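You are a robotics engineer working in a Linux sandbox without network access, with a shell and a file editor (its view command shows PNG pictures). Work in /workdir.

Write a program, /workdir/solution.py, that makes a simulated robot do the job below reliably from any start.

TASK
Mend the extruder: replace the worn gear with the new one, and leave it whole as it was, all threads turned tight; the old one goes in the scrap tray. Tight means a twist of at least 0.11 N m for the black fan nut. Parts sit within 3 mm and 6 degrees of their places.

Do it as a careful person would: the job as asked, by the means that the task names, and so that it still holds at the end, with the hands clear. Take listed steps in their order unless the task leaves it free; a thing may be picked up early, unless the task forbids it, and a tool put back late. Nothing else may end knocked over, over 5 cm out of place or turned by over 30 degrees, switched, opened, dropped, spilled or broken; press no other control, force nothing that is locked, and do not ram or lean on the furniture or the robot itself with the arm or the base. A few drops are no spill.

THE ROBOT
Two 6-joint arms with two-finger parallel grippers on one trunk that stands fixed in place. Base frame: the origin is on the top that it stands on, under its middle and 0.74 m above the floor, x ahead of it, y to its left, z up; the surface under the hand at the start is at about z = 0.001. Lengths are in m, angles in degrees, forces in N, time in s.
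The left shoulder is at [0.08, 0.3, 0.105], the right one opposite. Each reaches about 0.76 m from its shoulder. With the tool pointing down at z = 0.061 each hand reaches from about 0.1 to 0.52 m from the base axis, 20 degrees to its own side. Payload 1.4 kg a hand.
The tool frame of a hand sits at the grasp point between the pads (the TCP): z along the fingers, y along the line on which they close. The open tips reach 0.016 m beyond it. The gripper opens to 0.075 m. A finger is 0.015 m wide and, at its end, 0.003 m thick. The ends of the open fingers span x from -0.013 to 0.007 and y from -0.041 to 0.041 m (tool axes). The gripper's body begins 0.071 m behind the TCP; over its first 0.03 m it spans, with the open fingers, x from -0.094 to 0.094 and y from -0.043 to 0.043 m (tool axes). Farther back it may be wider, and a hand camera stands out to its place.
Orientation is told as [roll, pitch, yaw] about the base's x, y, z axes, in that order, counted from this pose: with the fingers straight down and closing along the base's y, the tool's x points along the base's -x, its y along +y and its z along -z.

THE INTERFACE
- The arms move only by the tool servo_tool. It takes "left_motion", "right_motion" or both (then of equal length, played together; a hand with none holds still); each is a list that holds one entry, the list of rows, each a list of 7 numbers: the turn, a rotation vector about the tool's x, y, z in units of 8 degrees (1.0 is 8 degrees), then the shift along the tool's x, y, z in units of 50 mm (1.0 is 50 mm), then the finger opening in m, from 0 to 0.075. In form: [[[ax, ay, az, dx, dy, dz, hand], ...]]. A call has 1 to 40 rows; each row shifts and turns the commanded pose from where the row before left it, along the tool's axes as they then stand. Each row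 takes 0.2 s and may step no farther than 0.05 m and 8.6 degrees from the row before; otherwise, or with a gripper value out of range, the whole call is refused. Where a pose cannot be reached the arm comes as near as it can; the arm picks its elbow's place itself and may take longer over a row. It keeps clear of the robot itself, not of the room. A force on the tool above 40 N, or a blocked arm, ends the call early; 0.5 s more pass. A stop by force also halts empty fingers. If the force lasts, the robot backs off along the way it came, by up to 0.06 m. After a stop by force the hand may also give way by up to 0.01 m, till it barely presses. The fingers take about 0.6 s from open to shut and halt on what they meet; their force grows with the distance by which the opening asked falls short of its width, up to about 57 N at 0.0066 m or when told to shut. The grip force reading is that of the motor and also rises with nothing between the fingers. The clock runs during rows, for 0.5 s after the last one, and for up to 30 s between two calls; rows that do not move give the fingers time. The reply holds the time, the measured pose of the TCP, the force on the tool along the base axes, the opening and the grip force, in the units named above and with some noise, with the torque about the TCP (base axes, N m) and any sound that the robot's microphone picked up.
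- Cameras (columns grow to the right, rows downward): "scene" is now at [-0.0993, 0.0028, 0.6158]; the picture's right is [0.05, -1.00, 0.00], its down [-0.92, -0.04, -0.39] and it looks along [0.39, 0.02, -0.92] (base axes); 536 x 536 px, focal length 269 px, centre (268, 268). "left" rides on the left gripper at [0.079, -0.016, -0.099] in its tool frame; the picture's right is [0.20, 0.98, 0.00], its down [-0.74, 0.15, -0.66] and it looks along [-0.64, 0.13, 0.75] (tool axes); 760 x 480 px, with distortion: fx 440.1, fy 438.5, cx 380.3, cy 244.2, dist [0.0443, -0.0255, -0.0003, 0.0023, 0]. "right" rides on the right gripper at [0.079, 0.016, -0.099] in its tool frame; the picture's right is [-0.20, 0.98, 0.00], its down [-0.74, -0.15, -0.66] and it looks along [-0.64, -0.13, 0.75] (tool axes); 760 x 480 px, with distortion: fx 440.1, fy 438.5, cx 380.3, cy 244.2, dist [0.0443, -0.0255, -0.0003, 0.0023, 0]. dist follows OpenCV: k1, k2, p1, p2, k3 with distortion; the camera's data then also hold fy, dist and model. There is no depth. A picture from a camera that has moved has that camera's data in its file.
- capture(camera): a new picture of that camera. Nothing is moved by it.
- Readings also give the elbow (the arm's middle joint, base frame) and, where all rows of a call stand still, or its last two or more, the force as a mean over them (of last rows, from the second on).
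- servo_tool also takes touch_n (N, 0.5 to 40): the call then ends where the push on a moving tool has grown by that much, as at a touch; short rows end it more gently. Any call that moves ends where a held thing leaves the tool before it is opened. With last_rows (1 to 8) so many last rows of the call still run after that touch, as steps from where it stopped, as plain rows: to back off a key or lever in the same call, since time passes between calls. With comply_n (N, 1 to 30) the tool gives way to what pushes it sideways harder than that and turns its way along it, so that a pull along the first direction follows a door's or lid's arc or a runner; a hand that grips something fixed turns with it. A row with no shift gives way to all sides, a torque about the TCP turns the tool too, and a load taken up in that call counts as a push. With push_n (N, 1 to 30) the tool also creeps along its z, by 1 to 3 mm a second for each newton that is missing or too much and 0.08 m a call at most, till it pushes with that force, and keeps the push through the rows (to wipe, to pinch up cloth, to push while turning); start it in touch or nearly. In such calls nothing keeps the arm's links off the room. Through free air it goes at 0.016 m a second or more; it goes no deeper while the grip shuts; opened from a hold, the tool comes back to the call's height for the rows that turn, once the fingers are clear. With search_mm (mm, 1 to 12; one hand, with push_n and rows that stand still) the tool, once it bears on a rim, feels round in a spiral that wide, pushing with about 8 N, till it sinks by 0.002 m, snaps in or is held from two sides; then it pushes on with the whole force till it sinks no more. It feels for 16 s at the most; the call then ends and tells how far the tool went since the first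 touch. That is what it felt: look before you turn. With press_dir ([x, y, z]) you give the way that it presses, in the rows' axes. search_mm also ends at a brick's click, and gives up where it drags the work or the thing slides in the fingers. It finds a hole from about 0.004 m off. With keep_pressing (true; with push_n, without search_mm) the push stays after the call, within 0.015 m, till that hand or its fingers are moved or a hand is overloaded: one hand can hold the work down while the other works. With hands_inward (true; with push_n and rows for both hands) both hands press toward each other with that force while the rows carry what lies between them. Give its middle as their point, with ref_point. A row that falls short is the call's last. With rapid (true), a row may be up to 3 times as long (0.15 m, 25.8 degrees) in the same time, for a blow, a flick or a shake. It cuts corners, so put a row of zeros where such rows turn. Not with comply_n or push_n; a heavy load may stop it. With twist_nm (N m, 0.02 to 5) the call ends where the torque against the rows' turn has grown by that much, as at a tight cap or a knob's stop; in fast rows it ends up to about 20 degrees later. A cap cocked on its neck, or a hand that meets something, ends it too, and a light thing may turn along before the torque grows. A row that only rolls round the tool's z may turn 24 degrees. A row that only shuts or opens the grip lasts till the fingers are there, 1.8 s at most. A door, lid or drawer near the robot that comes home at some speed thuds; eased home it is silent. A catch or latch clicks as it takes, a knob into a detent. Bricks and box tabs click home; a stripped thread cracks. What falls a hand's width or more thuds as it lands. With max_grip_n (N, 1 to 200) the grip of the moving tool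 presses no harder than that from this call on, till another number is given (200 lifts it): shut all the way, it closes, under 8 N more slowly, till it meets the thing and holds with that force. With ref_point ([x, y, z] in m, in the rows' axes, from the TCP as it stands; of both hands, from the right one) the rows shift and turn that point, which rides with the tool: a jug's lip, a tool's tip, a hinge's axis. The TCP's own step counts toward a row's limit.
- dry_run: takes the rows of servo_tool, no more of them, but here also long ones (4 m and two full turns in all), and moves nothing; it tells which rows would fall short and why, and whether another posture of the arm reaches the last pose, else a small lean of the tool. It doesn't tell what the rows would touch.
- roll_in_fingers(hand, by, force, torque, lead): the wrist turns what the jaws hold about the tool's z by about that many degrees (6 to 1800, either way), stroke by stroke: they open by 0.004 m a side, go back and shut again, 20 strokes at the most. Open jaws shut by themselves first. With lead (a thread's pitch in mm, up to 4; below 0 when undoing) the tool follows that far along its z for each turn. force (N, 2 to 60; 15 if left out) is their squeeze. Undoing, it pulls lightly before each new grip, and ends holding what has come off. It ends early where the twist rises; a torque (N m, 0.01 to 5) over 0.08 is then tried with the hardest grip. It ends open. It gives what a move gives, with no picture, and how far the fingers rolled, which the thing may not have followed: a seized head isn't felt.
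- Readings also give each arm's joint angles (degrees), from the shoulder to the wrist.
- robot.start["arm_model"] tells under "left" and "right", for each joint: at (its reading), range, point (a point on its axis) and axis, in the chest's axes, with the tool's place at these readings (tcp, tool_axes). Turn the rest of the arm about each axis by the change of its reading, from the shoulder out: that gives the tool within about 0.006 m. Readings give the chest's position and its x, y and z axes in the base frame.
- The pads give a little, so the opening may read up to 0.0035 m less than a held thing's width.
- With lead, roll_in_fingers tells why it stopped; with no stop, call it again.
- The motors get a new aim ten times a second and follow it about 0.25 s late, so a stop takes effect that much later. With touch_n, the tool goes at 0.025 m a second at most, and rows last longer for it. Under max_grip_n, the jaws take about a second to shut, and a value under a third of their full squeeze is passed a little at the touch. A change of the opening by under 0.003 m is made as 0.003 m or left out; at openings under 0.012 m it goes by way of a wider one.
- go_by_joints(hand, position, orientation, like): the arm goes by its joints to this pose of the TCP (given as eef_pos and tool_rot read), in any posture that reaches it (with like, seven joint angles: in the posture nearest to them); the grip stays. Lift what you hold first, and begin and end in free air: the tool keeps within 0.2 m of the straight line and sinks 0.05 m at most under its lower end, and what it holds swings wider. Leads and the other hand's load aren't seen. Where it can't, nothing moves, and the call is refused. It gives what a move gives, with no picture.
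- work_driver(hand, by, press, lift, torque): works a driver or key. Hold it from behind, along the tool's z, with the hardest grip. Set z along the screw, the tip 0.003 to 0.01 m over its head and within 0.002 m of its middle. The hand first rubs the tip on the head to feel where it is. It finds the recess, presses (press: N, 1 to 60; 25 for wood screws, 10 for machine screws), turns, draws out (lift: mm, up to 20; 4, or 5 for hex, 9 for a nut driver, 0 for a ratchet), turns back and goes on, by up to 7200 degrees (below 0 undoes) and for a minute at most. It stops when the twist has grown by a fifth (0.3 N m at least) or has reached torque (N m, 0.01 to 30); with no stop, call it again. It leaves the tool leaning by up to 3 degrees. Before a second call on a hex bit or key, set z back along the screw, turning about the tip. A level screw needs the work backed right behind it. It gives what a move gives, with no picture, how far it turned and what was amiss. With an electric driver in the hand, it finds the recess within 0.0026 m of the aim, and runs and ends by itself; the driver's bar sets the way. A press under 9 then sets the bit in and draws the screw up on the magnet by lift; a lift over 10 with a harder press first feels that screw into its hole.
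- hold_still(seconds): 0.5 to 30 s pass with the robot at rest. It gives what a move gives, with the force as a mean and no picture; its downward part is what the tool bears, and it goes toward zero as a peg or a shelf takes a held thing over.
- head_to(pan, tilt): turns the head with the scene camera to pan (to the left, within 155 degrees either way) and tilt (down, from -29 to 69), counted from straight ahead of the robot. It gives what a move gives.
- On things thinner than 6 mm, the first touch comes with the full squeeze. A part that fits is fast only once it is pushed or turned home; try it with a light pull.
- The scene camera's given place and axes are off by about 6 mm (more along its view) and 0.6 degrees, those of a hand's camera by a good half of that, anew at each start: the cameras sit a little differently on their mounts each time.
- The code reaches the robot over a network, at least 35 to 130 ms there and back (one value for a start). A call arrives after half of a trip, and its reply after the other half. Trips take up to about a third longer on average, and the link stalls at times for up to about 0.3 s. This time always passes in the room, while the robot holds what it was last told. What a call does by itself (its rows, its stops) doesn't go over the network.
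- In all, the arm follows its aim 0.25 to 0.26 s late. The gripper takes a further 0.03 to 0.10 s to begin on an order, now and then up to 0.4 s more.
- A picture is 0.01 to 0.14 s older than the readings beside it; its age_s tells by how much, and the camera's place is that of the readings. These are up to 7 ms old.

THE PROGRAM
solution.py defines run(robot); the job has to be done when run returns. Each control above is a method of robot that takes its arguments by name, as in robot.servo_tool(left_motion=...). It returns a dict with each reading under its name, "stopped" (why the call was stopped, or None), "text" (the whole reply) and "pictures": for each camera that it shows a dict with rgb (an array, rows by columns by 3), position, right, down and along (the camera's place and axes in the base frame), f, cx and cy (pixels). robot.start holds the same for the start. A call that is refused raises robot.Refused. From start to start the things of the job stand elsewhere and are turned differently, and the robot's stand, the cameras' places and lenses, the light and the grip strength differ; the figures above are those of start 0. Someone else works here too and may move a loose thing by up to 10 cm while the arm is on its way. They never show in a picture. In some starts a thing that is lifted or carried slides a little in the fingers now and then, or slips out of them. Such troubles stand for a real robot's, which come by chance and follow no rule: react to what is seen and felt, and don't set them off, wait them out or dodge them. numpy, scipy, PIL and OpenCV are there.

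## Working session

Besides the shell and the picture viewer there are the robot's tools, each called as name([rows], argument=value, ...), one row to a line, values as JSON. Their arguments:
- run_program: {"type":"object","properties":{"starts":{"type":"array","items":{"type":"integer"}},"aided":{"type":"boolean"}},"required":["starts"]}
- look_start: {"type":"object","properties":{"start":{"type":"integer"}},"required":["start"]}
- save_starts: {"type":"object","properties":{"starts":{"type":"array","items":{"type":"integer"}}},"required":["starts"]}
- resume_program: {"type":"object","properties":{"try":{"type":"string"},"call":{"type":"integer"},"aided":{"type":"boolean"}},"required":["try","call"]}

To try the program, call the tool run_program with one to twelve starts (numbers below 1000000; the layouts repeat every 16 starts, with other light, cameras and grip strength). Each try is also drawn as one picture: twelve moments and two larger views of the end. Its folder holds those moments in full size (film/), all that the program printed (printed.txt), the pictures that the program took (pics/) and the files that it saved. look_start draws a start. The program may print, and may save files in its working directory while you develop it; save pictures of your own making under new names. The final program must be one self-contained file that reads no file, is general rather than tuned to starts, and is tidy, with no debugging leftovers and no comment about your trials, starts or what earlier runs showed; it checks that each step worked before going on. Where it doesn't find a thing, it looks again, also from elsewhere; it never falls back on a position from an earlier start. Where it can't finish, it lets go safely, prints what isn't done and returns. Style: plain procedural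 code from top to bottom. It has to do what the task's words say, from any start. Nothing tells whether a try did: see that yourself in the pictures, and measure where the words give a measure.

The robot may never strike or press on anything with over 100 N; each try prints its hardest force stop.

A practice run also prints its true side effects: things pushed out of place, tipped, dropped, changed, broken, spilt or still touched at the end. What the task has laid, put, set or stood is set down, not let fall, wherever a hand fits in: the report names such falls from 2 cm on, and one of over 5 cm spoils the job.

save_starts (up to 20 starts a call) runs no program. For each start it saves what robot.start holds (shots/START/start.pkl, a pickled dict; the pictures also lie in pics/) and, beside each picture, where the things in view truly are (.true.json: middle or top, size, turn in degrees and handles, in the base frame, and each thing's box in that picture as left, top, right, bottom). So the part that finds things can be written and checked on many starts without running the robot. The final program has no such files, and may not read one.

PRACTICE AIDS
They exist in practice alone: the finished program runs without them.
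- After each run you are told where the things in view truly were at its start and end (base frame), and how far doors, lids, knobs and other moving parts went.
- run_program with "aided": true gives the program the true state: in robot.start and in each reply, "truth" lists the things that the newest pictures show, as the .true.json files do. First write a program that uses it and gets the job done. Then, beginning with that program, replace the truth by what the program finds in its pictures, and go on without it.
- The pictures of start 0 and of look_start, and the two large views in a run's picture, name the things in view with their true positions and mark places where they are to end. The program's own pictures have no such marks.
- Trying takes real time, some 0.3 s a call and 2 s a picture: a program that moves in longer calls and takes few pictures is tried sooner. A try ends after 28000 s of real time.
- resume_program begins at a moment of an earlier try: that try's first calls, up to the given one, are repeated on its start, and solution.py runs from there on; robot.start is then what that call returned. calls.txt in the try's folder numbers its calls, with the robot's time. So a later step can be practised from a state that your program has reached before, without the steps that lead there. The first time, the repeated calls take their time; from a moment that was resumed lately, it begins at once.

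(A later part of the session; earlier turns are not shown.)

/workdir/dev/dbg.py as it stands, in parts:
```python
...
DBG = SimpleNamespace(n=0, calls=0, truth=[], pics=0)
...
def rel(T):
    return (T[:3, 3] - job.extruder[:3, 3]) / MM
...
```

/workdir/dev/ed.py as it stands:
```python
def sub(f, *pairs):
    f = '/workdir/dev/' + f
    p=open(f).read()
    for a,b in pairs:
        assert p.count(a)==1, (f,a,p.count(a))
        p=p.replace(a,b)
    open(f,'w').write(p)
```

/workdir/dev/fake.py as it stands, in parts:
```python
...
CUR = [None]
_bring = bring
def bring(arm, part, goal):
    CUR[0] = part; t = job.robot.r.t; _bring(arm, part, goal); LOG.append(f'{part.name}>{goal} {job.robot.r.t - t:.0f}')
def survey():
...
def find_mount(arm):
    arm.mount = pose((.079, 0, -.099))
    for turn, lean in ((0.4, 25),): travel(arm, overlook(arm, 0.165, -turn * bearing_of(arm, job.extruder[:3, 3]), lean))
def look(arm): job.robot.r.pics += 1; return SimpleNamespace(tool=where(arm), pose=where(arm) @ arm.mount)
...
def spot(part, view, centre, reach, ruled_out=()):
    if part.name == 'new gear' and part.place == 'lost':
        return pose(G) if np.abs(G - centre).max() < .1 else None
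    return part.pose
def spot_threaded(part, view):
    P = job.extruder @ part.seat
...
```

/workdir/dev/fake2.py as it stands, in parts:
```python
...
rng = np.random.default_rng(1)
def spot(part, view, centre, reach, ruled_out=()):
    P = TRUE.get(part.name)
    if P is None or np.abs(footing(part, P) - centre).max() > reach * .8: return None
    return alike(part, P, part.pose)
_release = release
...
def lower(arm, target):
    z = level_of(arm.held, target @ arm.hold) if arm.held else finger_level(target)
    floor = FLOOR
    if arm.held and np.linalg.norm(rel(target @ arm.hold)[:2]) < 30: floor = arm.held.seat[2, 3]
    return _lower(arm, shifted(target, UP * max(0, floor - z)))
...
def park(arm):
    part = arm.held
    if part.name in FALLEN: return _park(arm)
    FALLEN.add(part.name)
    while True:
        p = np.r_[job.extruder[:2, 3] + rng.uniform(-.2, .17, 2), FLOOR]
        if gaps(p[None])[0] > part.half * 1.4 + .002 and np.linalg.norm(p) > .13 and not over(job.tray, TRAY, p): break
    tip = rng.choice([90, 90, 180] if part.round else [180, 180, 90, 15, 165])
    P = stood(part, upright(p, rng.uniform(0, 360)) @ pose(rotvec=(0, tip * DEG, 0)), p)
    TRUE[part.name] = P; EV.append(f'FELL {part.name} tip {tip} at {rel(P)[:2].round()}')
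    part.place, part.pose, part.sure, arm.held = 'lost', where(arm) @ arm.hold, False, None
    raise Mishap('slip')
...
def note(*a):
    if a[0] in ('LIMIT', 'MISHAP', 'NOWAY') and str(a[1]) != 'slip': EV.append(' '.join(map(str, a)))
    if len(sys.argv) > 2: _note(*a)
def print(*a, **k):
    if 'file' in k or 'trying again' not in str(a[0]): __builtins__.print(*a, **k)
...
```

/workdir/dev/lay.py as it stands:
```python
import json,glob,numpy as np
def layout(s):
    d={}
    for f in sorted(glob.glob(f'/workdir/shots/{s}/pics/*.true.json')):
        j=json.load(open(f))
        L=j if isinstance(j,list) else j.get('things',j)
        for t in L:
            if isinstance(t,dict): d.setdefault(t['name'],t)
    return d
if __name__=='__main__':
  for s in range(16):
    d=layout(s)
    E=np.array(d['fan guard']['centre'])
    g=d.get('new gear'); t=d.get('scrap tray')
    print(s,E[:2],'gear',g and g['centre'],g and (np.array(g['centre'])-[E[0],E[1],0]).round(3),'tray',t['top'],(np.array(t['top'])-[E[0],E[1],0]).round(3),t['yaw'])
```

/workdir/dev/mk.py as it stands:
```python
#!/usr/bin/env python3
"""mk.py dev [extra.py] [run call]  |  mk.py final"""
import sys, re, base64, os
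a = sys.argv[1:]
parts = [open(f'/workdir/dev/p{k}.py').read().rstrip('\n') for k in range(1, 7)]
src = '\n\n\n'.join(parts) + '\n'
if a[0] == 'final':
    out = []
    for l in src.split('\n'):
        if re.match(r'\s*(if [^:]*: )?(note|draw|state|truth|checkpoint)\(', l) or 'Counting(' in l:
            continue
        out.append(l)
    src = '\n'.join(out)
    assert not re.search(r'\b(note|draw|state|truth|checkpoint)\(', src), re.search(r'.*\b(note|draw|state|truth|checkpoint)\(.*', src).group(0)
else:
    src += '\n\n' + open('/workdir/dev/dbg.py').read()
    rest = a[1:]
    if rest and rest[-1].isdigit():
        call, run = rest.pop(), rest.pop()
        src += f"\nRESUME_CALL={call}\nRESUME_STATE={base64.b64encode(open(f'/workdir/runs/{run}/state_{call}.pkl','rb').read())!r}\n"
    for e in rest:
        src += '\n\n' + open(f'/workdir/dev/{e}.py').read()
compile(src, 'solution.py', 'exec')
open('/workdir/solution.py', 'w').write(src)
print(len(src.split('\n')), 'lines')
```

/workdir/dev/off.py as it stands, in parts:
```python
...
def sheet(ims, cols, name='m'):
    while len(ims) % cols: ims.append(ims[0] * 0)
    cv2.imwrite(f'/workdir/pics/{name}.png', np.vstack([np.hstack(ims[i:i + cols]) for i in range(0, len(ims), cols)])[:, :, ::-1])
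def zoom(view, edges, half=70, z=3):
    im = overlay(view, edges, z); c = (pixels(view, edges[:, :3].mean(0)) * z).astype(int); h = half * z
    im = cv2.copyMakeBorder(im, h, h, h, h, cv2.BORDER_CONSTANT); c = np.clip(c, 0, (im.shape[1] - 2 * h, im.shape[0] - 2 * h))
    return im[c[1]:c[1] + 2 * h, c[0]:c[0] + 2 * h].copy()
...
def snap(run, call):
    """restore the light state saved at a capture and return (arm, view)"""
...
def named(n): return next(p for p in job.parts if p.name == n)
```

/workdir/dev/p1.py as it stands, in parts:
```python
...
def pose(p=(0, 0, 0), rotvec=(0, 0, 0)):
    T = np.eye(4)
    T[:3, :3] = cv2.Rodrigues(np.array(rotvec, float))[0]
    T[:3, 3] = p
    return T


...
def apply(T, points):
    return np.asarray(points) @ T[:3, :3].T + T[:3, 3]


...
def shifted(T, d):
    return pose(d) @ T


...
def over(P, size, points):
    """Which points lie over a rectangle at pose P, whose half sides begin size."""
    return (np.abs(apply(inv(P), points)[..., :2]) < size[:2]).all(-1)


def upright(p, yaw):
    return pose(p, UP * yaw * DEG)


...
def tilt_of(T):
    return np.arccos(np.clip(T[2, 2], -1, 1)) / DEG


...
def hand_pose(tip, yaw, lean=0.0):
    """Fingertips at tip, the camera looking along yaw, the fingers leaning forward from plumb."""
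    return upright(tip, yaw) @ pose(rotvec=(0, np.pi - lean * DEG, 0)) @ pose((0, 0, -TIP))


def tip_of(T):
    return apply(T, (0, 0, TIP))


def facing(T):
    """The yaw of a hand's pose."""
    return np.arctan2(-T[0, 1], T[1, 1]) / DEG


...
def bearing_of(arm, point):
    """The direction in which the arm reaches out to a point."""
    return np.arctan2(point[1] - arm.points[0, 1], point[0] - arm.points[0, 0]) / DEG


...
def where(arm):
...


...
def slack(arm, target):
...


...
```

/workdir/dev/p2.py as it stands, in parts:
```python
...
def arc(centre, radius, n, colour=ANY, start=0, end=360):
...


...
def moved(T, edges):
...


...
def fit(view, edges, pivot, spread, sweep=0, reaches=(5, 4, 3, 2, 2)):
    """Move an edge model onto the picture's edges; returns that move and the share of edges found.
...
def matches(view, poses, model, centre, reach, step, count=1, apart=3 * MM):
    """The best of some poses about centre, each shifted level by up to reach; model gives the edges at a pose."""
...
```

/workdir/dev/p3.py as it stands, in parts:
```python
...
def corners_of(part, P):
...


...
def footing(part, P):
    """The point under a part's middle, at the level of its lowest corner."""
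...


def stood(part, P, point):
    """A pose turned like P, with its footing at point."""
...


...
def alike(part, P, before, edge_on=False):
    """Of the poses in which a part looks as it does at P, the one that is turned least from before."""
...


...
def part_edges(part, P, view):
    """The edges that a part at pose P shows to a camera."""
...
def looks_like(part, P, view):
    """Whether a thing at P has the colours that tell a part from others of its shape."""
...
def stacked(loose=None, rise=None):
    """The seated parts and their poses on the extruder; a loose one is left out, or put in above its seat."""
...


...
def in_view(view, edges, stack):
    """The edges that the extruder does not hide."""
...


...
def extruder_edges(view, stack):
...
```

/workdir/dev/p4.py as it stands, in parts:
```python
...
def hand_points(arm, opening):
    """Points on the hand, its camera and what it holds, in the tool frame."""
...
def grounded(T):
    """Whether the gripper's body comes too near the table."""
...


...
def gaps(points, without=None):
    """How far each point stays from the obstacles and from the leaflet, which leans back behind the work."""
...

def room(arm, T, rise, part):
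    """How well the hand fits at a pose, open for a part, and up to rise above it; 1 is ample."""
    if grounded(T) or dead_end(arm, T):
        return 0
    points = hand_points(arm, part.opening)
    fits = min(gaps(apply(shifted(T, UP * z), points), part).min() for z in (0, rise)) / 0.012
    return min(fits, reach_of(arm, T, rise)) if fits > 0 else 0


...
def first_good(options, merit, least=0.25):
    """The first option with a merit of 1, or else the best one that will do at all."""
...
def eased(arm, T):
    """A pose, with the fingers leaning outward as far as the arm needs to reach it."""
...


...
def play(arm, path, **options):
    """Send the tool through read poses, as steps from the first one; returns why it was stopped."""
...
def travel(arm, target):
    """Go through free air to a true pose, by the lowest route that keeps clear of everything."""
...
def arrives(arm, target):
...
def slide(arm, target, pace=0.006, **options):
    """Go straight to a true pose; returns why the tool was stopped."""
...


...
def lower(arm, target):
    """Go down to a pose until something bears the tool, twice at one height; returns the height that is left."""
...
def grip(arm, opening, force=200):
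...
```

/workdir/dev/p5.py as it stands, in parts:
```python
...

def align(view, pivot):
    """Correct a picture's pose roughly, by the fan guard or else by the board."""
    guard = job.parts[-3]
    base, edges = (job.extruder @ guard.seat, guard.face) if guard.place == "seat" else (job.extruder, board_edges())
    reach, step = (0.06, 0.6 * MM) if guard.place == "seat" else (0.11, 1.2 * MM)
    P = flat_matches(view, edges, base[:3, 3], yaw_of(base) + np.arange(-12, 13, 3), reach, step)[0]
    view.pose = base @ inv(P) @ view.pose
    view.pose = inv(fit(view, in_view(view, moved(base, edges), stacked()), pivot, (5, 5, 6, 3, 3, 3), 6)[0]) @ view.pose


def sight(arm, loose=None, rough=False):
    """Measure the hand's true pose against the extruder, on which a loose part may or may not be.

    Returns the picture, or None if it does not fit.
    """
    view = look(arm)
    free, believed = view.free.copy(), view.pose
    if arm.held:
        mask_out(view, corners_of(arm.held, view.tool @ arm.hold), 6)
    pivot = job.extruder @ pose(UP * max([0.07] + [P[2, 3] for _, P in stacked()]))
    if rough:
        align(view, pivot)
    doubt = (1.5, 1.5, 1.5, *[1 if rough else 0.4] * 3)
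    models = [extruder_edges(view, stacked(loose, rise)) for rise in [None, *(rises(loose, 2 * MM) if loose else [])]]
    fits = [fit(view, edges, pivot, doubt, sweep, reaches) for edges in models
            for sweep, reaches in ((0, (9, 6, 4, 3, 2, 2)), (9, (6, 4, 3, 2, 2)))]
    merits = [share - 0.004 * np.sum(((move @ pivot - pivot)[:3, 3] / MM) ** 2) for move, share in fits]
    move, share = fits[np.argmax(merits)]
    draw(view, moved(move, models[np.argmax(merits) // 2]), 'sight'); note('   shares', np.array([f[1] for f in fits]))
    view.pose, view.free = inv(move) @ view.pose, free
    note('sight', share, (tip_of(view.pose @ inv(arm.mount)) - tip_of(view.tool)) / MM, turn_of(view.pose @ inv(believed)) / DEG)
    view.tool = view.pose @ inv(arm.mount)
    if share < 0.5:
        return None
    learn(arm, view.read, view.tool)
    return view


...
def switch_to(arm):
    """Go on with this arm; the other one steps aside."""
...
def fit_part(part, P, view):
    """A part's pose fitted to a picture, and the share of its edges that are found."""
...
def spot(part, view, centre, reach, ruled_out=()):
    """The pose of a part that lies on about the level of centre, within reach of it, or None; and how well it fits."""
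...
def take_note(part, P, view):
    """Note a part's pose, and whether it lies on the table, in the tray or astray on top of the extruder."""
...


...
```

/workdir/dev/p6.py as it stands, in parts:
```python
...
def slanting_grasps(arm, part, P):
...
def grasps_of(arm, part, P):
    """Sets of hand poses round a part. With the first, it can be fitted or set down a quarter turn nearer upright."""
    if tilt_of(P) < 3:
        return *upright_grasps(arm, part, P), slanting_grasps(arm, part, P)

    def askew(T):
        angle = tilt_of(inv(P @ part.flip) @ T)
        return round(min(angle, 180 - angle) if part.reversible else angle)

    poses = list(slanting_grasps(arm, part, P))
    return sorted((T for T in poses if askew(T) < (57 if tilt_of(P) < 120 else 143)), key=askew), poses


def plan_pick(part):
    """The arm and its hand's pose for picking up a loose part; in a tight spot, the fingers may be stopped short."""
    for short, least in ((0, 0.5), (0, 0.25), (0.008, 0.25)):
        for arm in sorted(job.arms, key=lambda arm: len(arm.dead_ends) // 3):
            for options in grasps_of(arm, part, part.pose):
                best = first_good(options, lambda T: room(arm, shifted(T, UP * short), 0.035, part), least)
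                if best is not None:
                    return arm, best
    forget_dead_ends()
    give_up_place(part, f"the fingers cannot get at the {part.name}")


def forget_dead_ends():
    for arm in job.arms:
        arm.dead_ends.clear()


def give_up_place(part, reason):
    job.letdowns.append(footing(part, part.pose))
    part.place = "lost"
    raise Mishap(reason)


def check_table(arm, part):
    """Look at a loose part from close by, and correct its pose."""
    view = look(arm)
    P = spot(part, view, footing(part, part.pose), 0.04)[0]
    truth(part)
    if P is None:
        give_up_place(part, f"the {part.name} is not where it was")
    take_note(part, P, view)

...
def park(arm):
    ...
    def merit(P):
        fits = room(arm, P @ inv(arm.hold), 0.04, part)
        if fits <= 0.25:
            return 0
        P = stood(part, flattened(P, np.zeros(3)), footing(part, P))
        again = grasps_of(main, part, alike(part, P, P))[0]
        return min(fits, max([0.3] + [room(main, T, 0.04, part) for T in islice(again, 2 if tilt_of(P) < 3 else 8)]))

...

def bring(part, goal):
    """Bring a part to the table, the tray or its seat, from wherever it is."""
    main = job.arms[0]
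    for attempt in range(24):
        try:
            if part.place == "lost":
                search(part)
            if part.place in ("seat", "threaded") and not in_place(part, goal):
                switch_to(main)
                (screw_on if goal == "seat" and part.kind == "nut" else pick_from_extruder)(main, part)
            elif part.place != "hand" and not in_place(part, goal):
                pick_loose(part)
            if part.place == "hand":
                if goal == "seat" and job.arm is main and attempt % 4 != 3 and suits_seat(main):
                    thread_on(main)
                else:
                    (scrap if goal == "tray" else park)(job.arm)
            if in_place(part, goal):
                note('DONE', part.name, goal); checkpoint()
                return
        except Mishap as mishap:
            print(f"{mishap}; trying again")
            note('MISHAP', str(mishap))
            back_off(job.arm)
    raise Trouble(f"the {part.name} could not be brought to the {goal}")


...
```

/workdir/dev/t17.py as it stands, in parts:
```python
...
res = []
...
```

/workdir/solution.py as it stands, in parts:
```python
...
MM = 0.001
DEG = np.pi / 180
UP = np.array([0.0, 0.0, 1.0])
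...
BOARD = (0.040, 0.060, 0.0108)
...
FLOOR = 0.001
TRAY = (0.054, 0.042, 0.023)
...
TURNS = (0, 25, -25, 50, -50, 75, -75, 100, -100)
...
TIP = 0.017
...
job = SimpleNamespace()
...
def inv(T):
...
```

```bash
cd /workdir/dev && cat > _e.py <<'EOF'
s = open('p5.py').read()
a, b = s.index('def align('), s.index('def sight(')
s = s[:a] + '''def align(view, pivot):
    """Correct a picture's pose roughly, by the upper part of the extruder."""
    edges = extruder_edges(view, stacked())
    edges = moved(inv(pivot), edges[np.abs(edges[:, 2] - pivot[2, 3]) < 0.02])
    poses = [pivot @ upright((0, 0, 0), yaw) for yaw in range(-12, 13, 3)]
    P = matches(view, poses, lambda P: moved(P, edges), pivot[:3, 3], 0.07, 0.7 * MM)[0]
    view.pose = pivot @ inv(P) @ view.pose
    view.pose = inv(fit(view, moved(pivot, edges), pivot, (5, 5, 6, 3, 3, 3), 6)[0]) @ view.pose


''' + s[b:]
open('p5.py', 'w').write(s)
EOF
python3 _e.py; cat >> t17.py <<'EOF'
for run in sorted(os.path.basename(d) for d in glob.glob('/workdir/runs/01[345]_*')):
    L = [(int(m[1]), float(m[2]), np.array(m[3].split(), float)) for l in open(f'/workdir/runs/{run}/log.txt') if (m := re.match(r'\[(\d+) \d+\] sight (\S+) \[(.*?)\]', l))]
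    for call, share, d in L[:3]:
        arm, view = snap(run, call)
        v = sight(arm, rough=True)
        print(run[-2:], v and round(np.linalg.norm(tip_of(v.tool) - tip_of(view.tool) - d * MM) / MM, 1), end=' | ')
EOF
python3 t17.py
```

```text
64 270 ['fan'] [ -0. -20.   3.] 0.8 | 64 340 ['bearing'] [  0. -20.   1.] 1.5 | 64 453 [] [  1. -20.   2.] 0.5 | 64 483 ['new gear'] [  1. -20.   1.] 0.3 | 
65 307 ['heat sink'] [ 4. -6.  0.] 0.3 | 65 375 ['worn gear'] [ 4. -7.  2.] 1.4 | 65 437 [] [ 1. -7. -0.] 1.4 | 65 545 ['new gear'] [ 2. -8.  3.] 2.0 | 
66 319 ['cover'] [-2. -0.  1.] 1.0 | 66 370 ['worn gear'] [-4.  0.  1.] 1.3 | 66 414 [] [-3. -0.  1.] 0.6 | 66 594 ['cover'] [-1.  1.  1.] None | 
67 274 ['fan'] [-8. -3.  2.] 1.0 | 67 298 ['heat sink'] [-9. -4.  3.] 2.3 | 67 327 ['cover'] [-9. -4.  2.] 1.1 | 67 371 ['bearing'] [-7. -4.  1.] 0.6 | 
68 271 ['fan'] [-8. -0.  1.] 0.7 | 68 343 ['bearing'] [-9. -1. -1.] 1.9 | 68 511 [] [-11.   1.  -2.] 0.5 | 68 569 ['new gear'] [-10.  -0.  -2.] 0.6 | 
70 269 ['fan'] [-2. -6. -0.] 0.8 | 70 332 ['bearing'] [-2. -7. -1.] 0.7 | 70 407 [] [-1. -6. -1.] 0.9 | 70 606 ['bearing'] [-2. -5. -1.] None | 
71 264 ['fan'] [ 5. -8. -0.] 0.7 | 71 329 ['bearing'] [  5. -10.  -1.] 1.3 | 71 353 ['worn gear'] [  6. -11.   1.] 3.1 | 71 362 ['worn gear'] [  5. -12.  -1.] 0.3 | 
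72 274 ['fan'] [ 2.  1. -0.] 1.3 | 72 316 ['heat sink'] [ 3.  1. -1.] 0.9 | 72 530 ['cover'] [ 2.  1. -1.] 0.3 | 
73 264 ['fan'] [ 9. -8.  0.] 0.2 | 73 342 ['bearing'] [ 8. -8. -1.] 2.2 | 73 420 [] [ 8. -8. -1.] 2.4 | 73 453 ['new gear'] [ 9. -9. -2.] 0.8 | 
76 270 ['fan'] [-2. 13.  1.] 1.0 | 76 335 ['bearing'] [-3. 12. -0.] 3.4 | 76 341 ['bearing'] [-2. 11. -0.] 0.9 | 76 394 ['bearing'] [-1. 11.  1.] 1.1 | 
77 269 ['fan'] [-5.  4. -1.] 1.2 | 77 311 ['heat sink'] [-5.  4. -4.] 3.0 | 77 383 ['worn gear'] [-4.  4. -2.] 1.6 | 77 460 [] [-4.  1. -4.] None | 
79 263 ['fan'] [ 7. -5.  0.] 0.9 | 79 333 ['bearing'] [ 7. -6. -1.] 0.8 | 79 380 [] [ 9. -5.  0.] 0.7 | 79 422 [] [ 7. -6.  0.] 1.5 | 
32 0.1 | 32 0.1 | 32 0.0 | 33 0.0 | 33 0.0 | 33 0.1 | 34 0.0 | 34 0.0 | 34 0.1 | 36 0.0 | 36 0.1 | 36 0.0 | 38 0.0 | 38 0.0 | 38 0.1 | 39 0.0 | 39 0.0 | 39 0.0 | 41 0.0 | 41 0.0 | 41 0.0 | 45 0.0 | 45 0.0 | 45 0.0 | 46 0.1 | 46 0.0 | 46 0.1 | 47 0.0 | 47 0.0 | 47 0.0 | 51 0.0 | 51 0.0 | 51 0.0 | 56 0.0 | 56 0.0 | 56 0.3 | 19 0.1 | 19 0.0 | 19 0.2 | 21 0.1 | 21 0.1 | 21 0.1 | 23 0.1 | 23 0.0 | 23 0.0 | 24 0.0 | 24 0.0 | 24 0.0 | 25 0.0 | 25 0.1 | 25 0.0 | 36 0.0 | 36 0.0 | 36 0.1 | 39 0.0 | 39 0.0 | 39 0.0 | 46 0.0 | 46 0.0 | 46 0.1 | 64 0.0 | 64 0.0 | 64 0.1 | 65 0.0 | 65 0.0 | 65 0.0 | 66 0.0 | 66 0.0 | 66 0.0 | 67 0.0 | 67 0.0 | 67 0.0 | 68 0.0 | 68 0.0 | 68 0.0 | 70 0.0 | 70 0.0 | 70 0.0 | 71 0.0 | 71 0.0 | 71 0.0 | 72 0.0 | 72 0.0 | 72 0.0 | 73 0.0 | 73 0.0 | 73 0.0 | 76 0.0 | 76 0.0 | 76 0.0 | 77 0.0 | 77 0.0 | 77 0.0 | 79 0.0 | 79 0.0 | 79 0.0 | 
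```

```bash
cd /workdir/dev && cat > _e.py <<'EOF'
from ed import sub
sub('fake.py',
('''def bring(arm, part, goal):
    CUR[0] = part; t = job.robot.r.t; _bring(arm, part, goal)''', '''def bring(part, goal):
    CUR[0] = part; t = job.robot.r.t; _bring(part, goal)'''),
('''        return pose(G) if np.abs(G - centre).max() < .1 else None
    return part.pose
''', '''        return (pose(G) if np.abs(G - centre).max() < .1 else None), 1
    return part.pose, 1
'''),
('''    for turn, lean in ((0.4, 25),): travel(''', '''    for turn, lean in ((0.4, 25),): arrives('''))
sub('fake2.py',
('''reach * .8: return None
    return alike(part, P, part.pose)''', '''reach * .9: return None, 0
    return alike(part, P, part.pose), 1'''),
('''        if gaps(p[None])[0] > part.half * 1.4 + .002 and np.linalg.norm(p) > .13 and not over(job.tray, TRAY, p): break
''', '''        if len(FALLEN) % 2 and part.round:
            p = apply(job.extruder, np.r_[rng.uniform((-.04, -.06), (.04, .06)), BOARD[2]])
            if not over(job.extruder, (.035, .035), p): break
            continue
        if len(FALLEN) % 3 == 0: p[:2] = rng.uniform((.05, -.25), (.5, .35))
        if gaps(p[None])[0] > part.half * 1.4 + .002 and np.linalg.norm(p) > .13 and not over(job.tray, TRAY, p): break
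'''),
('''    floor = FLOOR
''', '''    floor = BOARD[2] if over(job.extruder, BOARD, tip_of(target)) else FLOOR
'''),
('''[90, 90, 180] if''', '''[90, 90, 180, 0] if'''),
('''[180, 180, 90, 15, 165]''', '''[180, 0, 0, 90, 15]'''),
('''('LIMIT', 'MISHAP', 'NOWAY')''', '''('LIMIT', 'MISHAP', 'NOWAY', 'SWITCH')'''),
('''    part.place, part.pose, part.sure, arm.held = 'lost', where(arm) @ arm.hold, False, None''', '''    part.place, part.pose, part.sure, arm.held, part.fell = 'lost', where(arm) @ arm.hold, False, None, True'''))
EOF
python3 _e.py; (timeout 570 python3 fake2.py "(4,1,6)" > /tmp/f2a.txt 2>&1 & timeout 570 python3 fake2.py "(7,12,8)" > /tmp/f2b.txt 2>&1; wait); cat /tmp/f2a.txt /tmp/f2b.txt | grep -v "down tilt 0 askew" | cut -c1-200
```

```text
Stopped: the new gear could not be brought to the seat. Not done: new gear to seat, bearing to seat, cover to seat, heat sink to seat, fan to seat, fan guard to seat, far nut to seat, near nut to seat
4 right sim 921s cpu 391s calls 512 pics 158 slack 3.4
   FELL near nut tip 90 at [-23.  51.]
   FELL far nut tip 90 at [112. -47.]
   FELL fan guard tip 0 at [ -51. -138.]
   FELL fan tip 0 at [-103.   78.]
   FELL heat sink tip 90 at [-20. 168.]
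   FELL cover tip 15 at [ 26. 249.]
   FELL bearing tip 90 at [ 22. -34.]
   FELL new gear tip 90 at [126. 123.]
   new gear down tilt 90 askew 0
   new gear down tilt 90 askew 0
   new gear down tilt 90 askew 0
   new gear down tilt 90 askew 0
   new gear down tilt 90 askew 0
   new gear down tilt 90 askew 0
   new gear down tilt 90 askew 0
   new gear down tilt 90 askew 0
   new gear down tilt 90 askew 0
   new gear down tilt 90 askew 0
   new gear down tilt 90 askew 0
   new gear down tilt 90 askew 0
   new gear down tilt 90 askew 0
   new gear down tilt 90 askew 0
   new gear down tilt 90 askew 0
   new gear down tilt 90 askew 0
   new gear down tilt 90 askew 0
   new gear down tilt 90 askew 0
   new gear down tilt 90 askew 0
   new gear down tilt 90 askew 0
   new gear down tilt 90 askew 0
   new gear down tilt 90 askew 0
   new gear down tilt 90 askew 0
The extruder is mended.
1 left sim 946s cpu 48s calls 434 pics 168 slack 2.4
   FELL near nut tip 90 at [  2. -54.]
   FELL far nut tip 180 at [106. 128.]
   FELL fan guard tip 0 at [-175.  -80.]
   FELL fan tip 180 at [-40. 121.]
   FELL heat sink tip 15 at [ 99. -75.]
   FELL cover tip 0 at [-139. -274.]
   FELL bearing tip 0 at [ 6. 57.]
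   fan down tilt 90 askew 0
   far nut down tilt 90 askew 8
   SWITCH right
   SWITCH left
The extruder is mended.
7 left sim 933s cpu 43s calls 404 pics 161 slack 3.1
   FELL near nut tip 90 at [-23.  51.]
   FELL far nut tip 90 at [112. -47.]
   FELL fan guard tip 0 at [ -13. -220.]
   FELL fan tip 90 at [ -28. -153.]
   FELL heat sink tip 0 at [ 78. -96.]
   FELL cover tip 0 at [ -23. -348.]
   FELL bearing tip 180 at [ 33. -55.]
   SWITCH right
   SWITCH left
   near nut down tilt 90 askew 0
The extruder is mended.
12 left sim 854s cpu 53s calls 403 pics 144 slack 2.8
   FELL near nut tip 180 at [ 24. -37.]
   FELL far nut tip 0 at [116. 119.]
   FELL fan guard tip 15 at [ 35. 165.]
   FELL fan tip 15 at [36. 97.]
   FELL heat sink tip 15 at [-20. 130.]
   FELL cover tip 15 at [ 47. 284.]
   FELL bearing tip 0 at [ 26. -40.]
   SWITCH right
   SWITCH left
   SWITCH right
   near nut down tilt 90 askew 8
   SWITCH left
The extruder is mended.
8 left sim 881s cpu 53s calls 401 pics 151 slack 4.2
   FELL near nut tip 90 at [ -2. -51.]
   FELL far nut tip 180 at [68. 42.]
   FELL fan guard tip 15 at [ 159. -114.]
   FELL fan tip 0 at [-105.   82.]
   FELL heat sink tip 0 at [111.  69.]
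   FELL cover tip 0 at [-114. -148.]
   FELL bearing tip 90 at [38. 37.]
   SWITCH right
   SWITCH left
   far nut down tilt 90 askew 8
   near nut down tilt 90 askew 0
```

```bash
cd /workdir/dev && timeout 200 python3 fake2.py "(4,)" v 2>&1 | grep -E "PICK|park at" | tail -12 | cut -c1-200
```

```text
[265 545] park at [   6.31 -104.05    9.57] -125.431 tilt 90.0 hand -1.337 -0.0
[273 557] PICK right new gear table tilt 90.0 hand 0.0 -0.0
[279 566] park at [   6.31 -104.05    9.64] 133.629 tilt 90.0 hand -1.337 -0.0
[287 578] PICK right new gear table tilt 90.0 hand -0.0 -0.0
[293 587] park at [   6.31 -104.05    9.61] -108.716 tilt 90.0 hand -1.337 -0.0
[301 599] PICK right new gear table tilt 90.0 hand 0.0 -0.0
[307 608] park at [   6.31 -104.05    9.52] 176.766 tilt 90.0 hand -1.337 -0.0
[315 620] PICK right new gear table tilt 90.0 hand 0.0 -0.0
[321 629] park at [   6.31 -104.05    9.58] -80.333 tilt 90.0 hand -1.337 -0.0
[329 641] PICK right new gear table tilt 90.0 hand 0.0 -0.0
[335 650] park at [   6.31 -104.05    9.49] -2.314 tilt 90.0 hand -1.337 -0.0
[343 662] PICK right new gear table tilt 90.0 hand -0.0 -0.0
```

```bash
cd /workdir/dev && cat > _e.py <<'EOF'
from ed import sub
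sub('p6.py',
('''    poses = list(slanting_grasps(arm, part, P))
''', '''    poses = [T for T in slanting_grasps(arm, part, P) if not grounded(T)]
'''),
('''islice(again, 2 if tilt_of(P) < 3 else 8)''', '''islice(again, 2 if tilt_of(P) < 3 else 12)'''))
EOF
python3 _e.py; cat > _t.py <<'EOF'
from off import *
off = sys.modules['off']; off.note = lambda *a: None
arm, view = snap('015_start68', 343); arm.dead_ends = []
for nm in ('new gear', 'bearing', 'far nut'):
    part = named(nm); p = np.array([.3, -.2, FLOOR])
    P = stood(part, upright(p, 30) @ pose(rotvec=(0, np.pi / 2, 0)), p)
    print(nm, [(round(facing(T)), round(np.arcsin(T[2, 0]) / DEG), round(room(arm, T, .04, part), 1)) for T in grasps_of(arm, part, alike(part, P, P))[0]])
EOF
python3 _t.py;  timeout 500 python3 fake2.py "(4,)" 2>&1 | grep -v "down tilt 0 askew" | cut -c1-200
```

```text
new gear [(30, 40, 0), (-150, 40, np.float64(-17.3)), (30, -40, np.float64(0.8)), (-150, -40, 0), (50, 40, 0), (10, 40, 0), (-170, 40, np.float64(-12.1)), (-130, 40, np.float64(-5.6)), (50, -40, np.float64(0.9)), (10, -40, np.float64(0.6)), (-170, -40, np.float64(-18.0)), (-130, -40, 0), (30, 34, 0), (-150, 34, np.float64(-17.4)), (30, -34, np.float64(0.7)), (-150, -34, np.float64(-19.3))]
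bearing [(30, 40, np.float64(-4.8)), (-150, 40, np.float64(-17.3)), (30, -40, np.float64(1.1)), (-150, -40, np.float64(-19.5)), (50, 40, np.float64(-3.9)), (10, 40, np.float64(-4.5)), (-170, 40, np.float64(-12.1)), (-130, 40, np.float64(-5.6)), (50, -40, np.float64(1.4)), (10, -40, np.float64(0.6)), (-170, -40, np.float64(-18.0)), (-130, -40, np.float64(-15.5)), (30, 34, np.float64(-2.9)), (-150, 34, np.float64(-17.4)), (30, -34, np.float64(1.4)), (-150, -34, np.float64(-19.3))]
far nut [(30, 40, 0), (-150, -40, 0), (50, 40, 0), (10, 40, 0), (-170, -40, np.float64(-18.0)), (-130, -40, 0), (30, 34, 0), (-150, -34, 0)]
The extruder is mended.
4 right sim 1026s cpu 60s calls 464 pics 167 slack 2.7
   FELL near nut tip 90 at [-23.  51.]
   FELL far nut tip 90 at [112. -47.]
   FELL fan guard tip 0 at [ -51. -138.]
   FELL fan tip 0 at [-103.   78.]
   FELL heat sink tip 90 at [-20. 168.]
   FELL cover tip 15 at [ 26. 249.]
   FELL bearing tip 90 at [ 22. -34.]
   FELL new gear tip 90 at [126. 123.]
   new gear down tilt 90 askew 0
   SWITCH left
   SWITCH right
   heat sink down tilt 90 askew -0
   far nut down tilt 90 askew -0
```

```bash
cd /workdir/dev && grep -E "^\[(37[6-9]|38[0-9]|390) " ../runs/015_start79/log.txt | grep -v shares | cut -c1-150 | head -30; cat > _t.py <<'EOF'
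from off import *
off = sys.modules['off']; off.draw = lambda *a: None
ims = []
for call in (376, 378, 380, 382):
    arm, view = snap('015_start79', call); part = named('worn gear'); part.place = 'lost'
    print(call, rel(view.pose).round())
    P, s = spot(part, view, apply(job.extruder, UP * .055), .06)
    T = stood(part, upright((0,0,0), 90) @ pose(rotvec=(0, np.pi / 2, 0)), apply(job.extruder, (.012, 0, .055)))
    Q, sh = fit_part(part, T, view); print('true fit', sh, looks_like(part, Q, view))
    ims.append(zoom(view, in_view(view, part_edges(part, Q, view), stacked(part)), 60, 3))
sheet(ims, 4)
EOF
python3 _t.py
```

```text
[376 700] sight 0.763 [-0.27  0.2   0.31] [ 0.1   0.08 -0.  ]
[376 700]      truth worn gear [12.   0.5 56. ] -95.0 90
[378 703] sight 0.819 [-0.35 -0.83 -0.26] [-0.06  0.01 -0.3 ]
[378 703]      truth worn gear [12.   0.5 56. ] -95.0 90
[380 706] sight 0.762 [0.08 0.64 0.13] [-0.44 -0.05  0.12]
[380 706]      truth worn gear [12.   0.5 56. ] -95.0 90
[382 712] sight 0.811 [ 1.12  0.42 -0.42] [ 0.65 -0.17  0.24]
[382 712]      truth worn gear [12.   0.5 56. ] -95.0 90
[384 718]    spot worn gear [ 49.88 120.67   1.94] 0.281 tilt 32.603 0.56 True True False
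[386 722]      truth worn gear [12.   0.5 56. ] -95.0 90
[386 722]    spot worn gear [87.21 36.44  1.74] 0.308 tilt 90.0 0.572 False True False
[388 725]    spot worn gear [-13.42 124.98   0.25] 0.244 tilt 38.361 0.59 False True True
[390 731]      truth worn gear [12.   0.5 56. ] -95.0 90
[390 731]    spot worn gear [-186.05 -159.34    0.19] 0.264 tilt 0.0 0.936 False True True
[390 731]    spot worn gear [-186.06 -159.36    0.16] 0.264 tilt 0.0 0.936 False True True
[390 731]    spot worn gear [-186.06 -159.24    0.29] 0.264 tilt 0.0 0.936 False True True
[390 731]    spot worn gear [-186.06 -159.43    0.08] 0.264 tilt 0.0 0.936 False True True
[390 731]    spot worn gear [ -71.1  -116.37   -0.74] 0.264 tilt 0.0 0.555 True True False
[390 731]    spot worn gear [-186.05 -159.33    0.19] 0.264 tilt 0.0 0.936 False True True
[390 731]    spot worn gear [-186.06 -159.24    0.3 ] 0.264 tilt 0.0 0.936 False True True
[390 731]    spot worn gear [-186.51 -169.66    1.46] 0.271 tilt 90.0 0.662 False True True
[390 731]    spot worn gear [-186.05 -159.35    0.17] 0.264 tilt 0.0 0.936 False True True
[390 731]    spot worn gear [-186.05 -159.24    0.29] 0.264 tilt 0.0 0.936 False True True
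[390 731]    spot worn gear [-186.18 -157.94    0.47] 0.274 tilt 90.0 0.65 False True True
[390 731]    spot worn gear [-186.51 -169.69    1.42] 0.271 tilt 90.0 0.662 False True True
[390 731]   SPOT worn gear [-186.05 -159.34    0.19] tilt 0.0 0.936
376 [-65.  60. 254.]
[0 0]    spot worn gear [12.79 -0.03 54.58] 0.203 tilt 90.0 0.803 False True True
[0 0]    spot worn gear [ 7.83 18.91 55.79] 0.276 tilt 90.0 0.572 False True False
[0 0]    spot worn gear [ 8.51 20.11 54.53] 0.275 tilt 90.0 0.572 False True False
[0 0]   SPOT worn gear [12.79 -0.03 54.48] tilt 90.0 0.803
true fit 0.44155844155844154 True
378 [-86.  45. 243.]
[0 0]    spot worn gear [-15.93  27.4   54.77] 0.264 tilt 0.0 0.564 False True True
[0 0]    spot worn gear [ 0.2  29.21 56.93] 0.275 tilt 90.0 0.58 False True True
true fit 0.375 False
380 [-92. -30. 244.]
[0 0]    spot worn gear [11.11 -0.32 54.82] 0.244 tilt 37.25 0.593 False True True
[0 0]    spot worn gear [ -0.66 -29.43  55.93] 0.275 tilt 90.0 0.68 False True True
[0 0]    spot worn gear [11.07 -0.48 54.96] 0.243 tilt 38.546 0.618 False True True
[0 0]    spot worn gear [ -0.43 -44.62  55.53] 0.274 tilt 90.0 0.62 False False True
[0 0]    spot worn gear [11.07 -0.49 54.96] 0.243 tilt 38.648 0.606 False True True
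[0 0]    spot worn gear [11.09 -0.33 54.84] 0.244 tilt 37.411 0.588 False True True
true fit 0.5319148936170213 True
382 [-30.  92. 244.]
[0 0]    spot worn gear [11.18 -1.39 54.83] 0.203 tilt 90.0 0.795 False True True
[0 0]    spot worn gear [11.17 -1.43 54.81] 0.203 tilt 90.0 0.814 False True True
[0 0]    spot worn gear [ 4.5   0.4  53.87] 0.204 tilt 90.0 0.681 False True True
[0 0]    spot worn gear [11.14 -1.43 54.85] 0.203 tilt 90.0 0.791 False True True
[0 0]   SPOT worn gear [11.17 -1.43 54.65] tilt 90.0 0.814
true fit 0.5 True
```

View /workdir/pics/m.png

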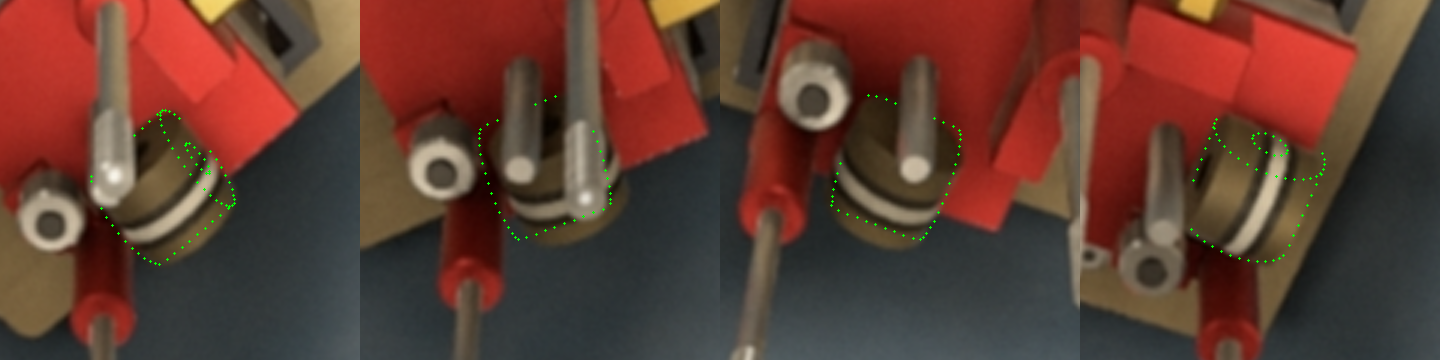

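```bash
cd /workdir/dev && cat > _e.py <<'EOF'
from ed import sub
sub('p4.py',
('''def room(arm, T, rise, part):
    """How well the hand fits at a pose, open for a part, and up to rise above it; 1 is ample."""
''', '''def room(arm, T, rise, part, shut=False):
    """How well the hand fits at a pose, shut or open for a part, and up to rise above it; 1 is ample."""
'''),
('''    points = hand_points(arm, part.opening)
''', '''    points = hand_points(arm, 0 if shut else part.opening)
'''))
sub('p6.py',
('''    forget_dead_ends()
    give_up_place(part, f"the fingers cannot get at the {part.name}")
''', '''    forget_dead_ends()
    if any(np.linalg.norm(point - footing(part, part.pose)) < 0.01 for point in job.letdowns):
        drag(part)
    give_up_place(part, f"the fingers cannot get at the {part.name}")


def drag(part):
    """Draw a part that is hemmed in toward the open, with the shut fingertips on its top."""
    place, ways = footing(part, part.pose), arc((0, 0, 0), 0.025, 12)[:, :3]
    top = np.r_[place[:2], corners_of(part, part.pose)[:, 2].max()]
    way = ways[gaps(place + ways + UP * 0.004, part).argmax()]
    for arm in job.arms:
        poses = (hand_pose(top, bearing_of(arm, top) + turn, lean) for lean in (0, 12, -12, 24, -24, 36, -36, 46) for turn in TURNS)
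        T = first_good(poses, lambda T: min(room(arm, shifted(T, way * share), 0.035, part, True) for share in (0, 0.5, 1)))
        if T is not None:
            note('DRAG', arm.side, part.name, way / MM)
            switch_to(arm)
            grip(arm, 0.003)
            travel(arm, shifted(T, UP * 0.035))
            lower(arm, shifted(T, UP * -0.008))
            slide(arm, shifted(where(arm), way), 0.004, push_n=4, press_dir=(-where(arm)[2, :3]).tolist())
            return
'''))
EOF
python3 _e.py; cat > e15.py <<'EOF'
# experiment: drop parts beside the extruder or far off
_park, _thread_on = park, thread_on
def maybe_drop(arm, p):
    part = arm.held
    if DBG.rng.random() > p or getattr(part, 'slipped', 0) or DBG.slips >= SLIP_MAX or arm is not job.arms[0]: return
    DBG.slip = None
    def options():
        for _ in range(60):
            if part.round: point = apply(job.extruder, np.r_[DBG.rng.uniform((-.04, -.06), (.045, .06)), .135])
            else: point = np.r_[job.extruder[:2, 3] + DBG.rng.uniform((-.2, -.28), (.13, .28)), .06]
            if not over(job.extruder, (.033, .033), point): yield eased(arm, hand_pose(point, bearing_of(arm, point), 6))
    T = first_good(options(), lambda T: min(slack(arm, T) / 4, gaps(apply(T, hand_points(arm, .05))).min() / .012))
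    travel(arm, T); DBG.slip = 0; play(arm, [np.eye(4)] * 3)
def park(arm): maybe_drop(arm, .45 if arm.held.round else .2); _park(arm)
def thread_on(arm): maybe_drop(arm, .3 if arm.held.round else .15); _thread_on(arm)
SLIP_P, SLIP_MAX = 0.15, 5
EOF
cat >> fake2.py <<'EOF'
EOF
cat > _t.py <<'EOF'
from off import *
off = sys.modules['off']
arm, view = snap('015_start79', 382); arm.dead_ends = []; job.arms = [arm]; part = named('worn gear'); part.place = 'lost'
off.draw = lambda *a: None; n = off.note; off.note = lambda *a: None
P, s = spot(part, view, apply(job.extruder, UP * .055), .06); take_note(part, P, view); off.note = n
off.switch_to = off.grip = off.travel = off.lower = lambda *a: print(a[1:] and np.ndim(a[1]) == 2 and (rel(a[1] @ pose(UP * TIP)), facing(a[1]), np.arcsin(a[1][2, 0]) / DEG))
off.slide = lambda *a, **k: print(k); off.where = lambda a: view.tool
for k in range(2):
    part.place = 'astray'
    try: a, T = plan_pick(part); print('pick', facing(T), np.arcsin(T[2, 0]) / DEG, room(arm, T, .035, part))
    except Mishap as m: print(m)
EOF
python3 _t.py; cd ..; timeout 300 python3 dev/fake.py "(2,)" | cut -c1-200
```

```text
pick 85.05373731120513 -7.016709298534874e-15 0.10222067035733252
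pick 85.05373731120513 -7.016709298534874e-15 0.10222067035733252
The extruder is mended.
2
   left
   sim 517s cpu 23s calls 261 pics 90 slack 3.2
   [(-55, 0), (-55, 0), (-50, 0), (0, 6), (0, 6), (0, 6), (0, 6), (17, 6), (17, 6), ('tray', 0)]
   [(40, 120), (0, 130), (50, 180), (-60, 110), (100, 100), (-30, 180), (-100, -30)]
```

```bash
cd /workdir && mkdir -p bak/v016 && cp dev/p?.py bak/v016/ && python3 dev/mk.py dev e14 e15
```

```text
2024 lines
```

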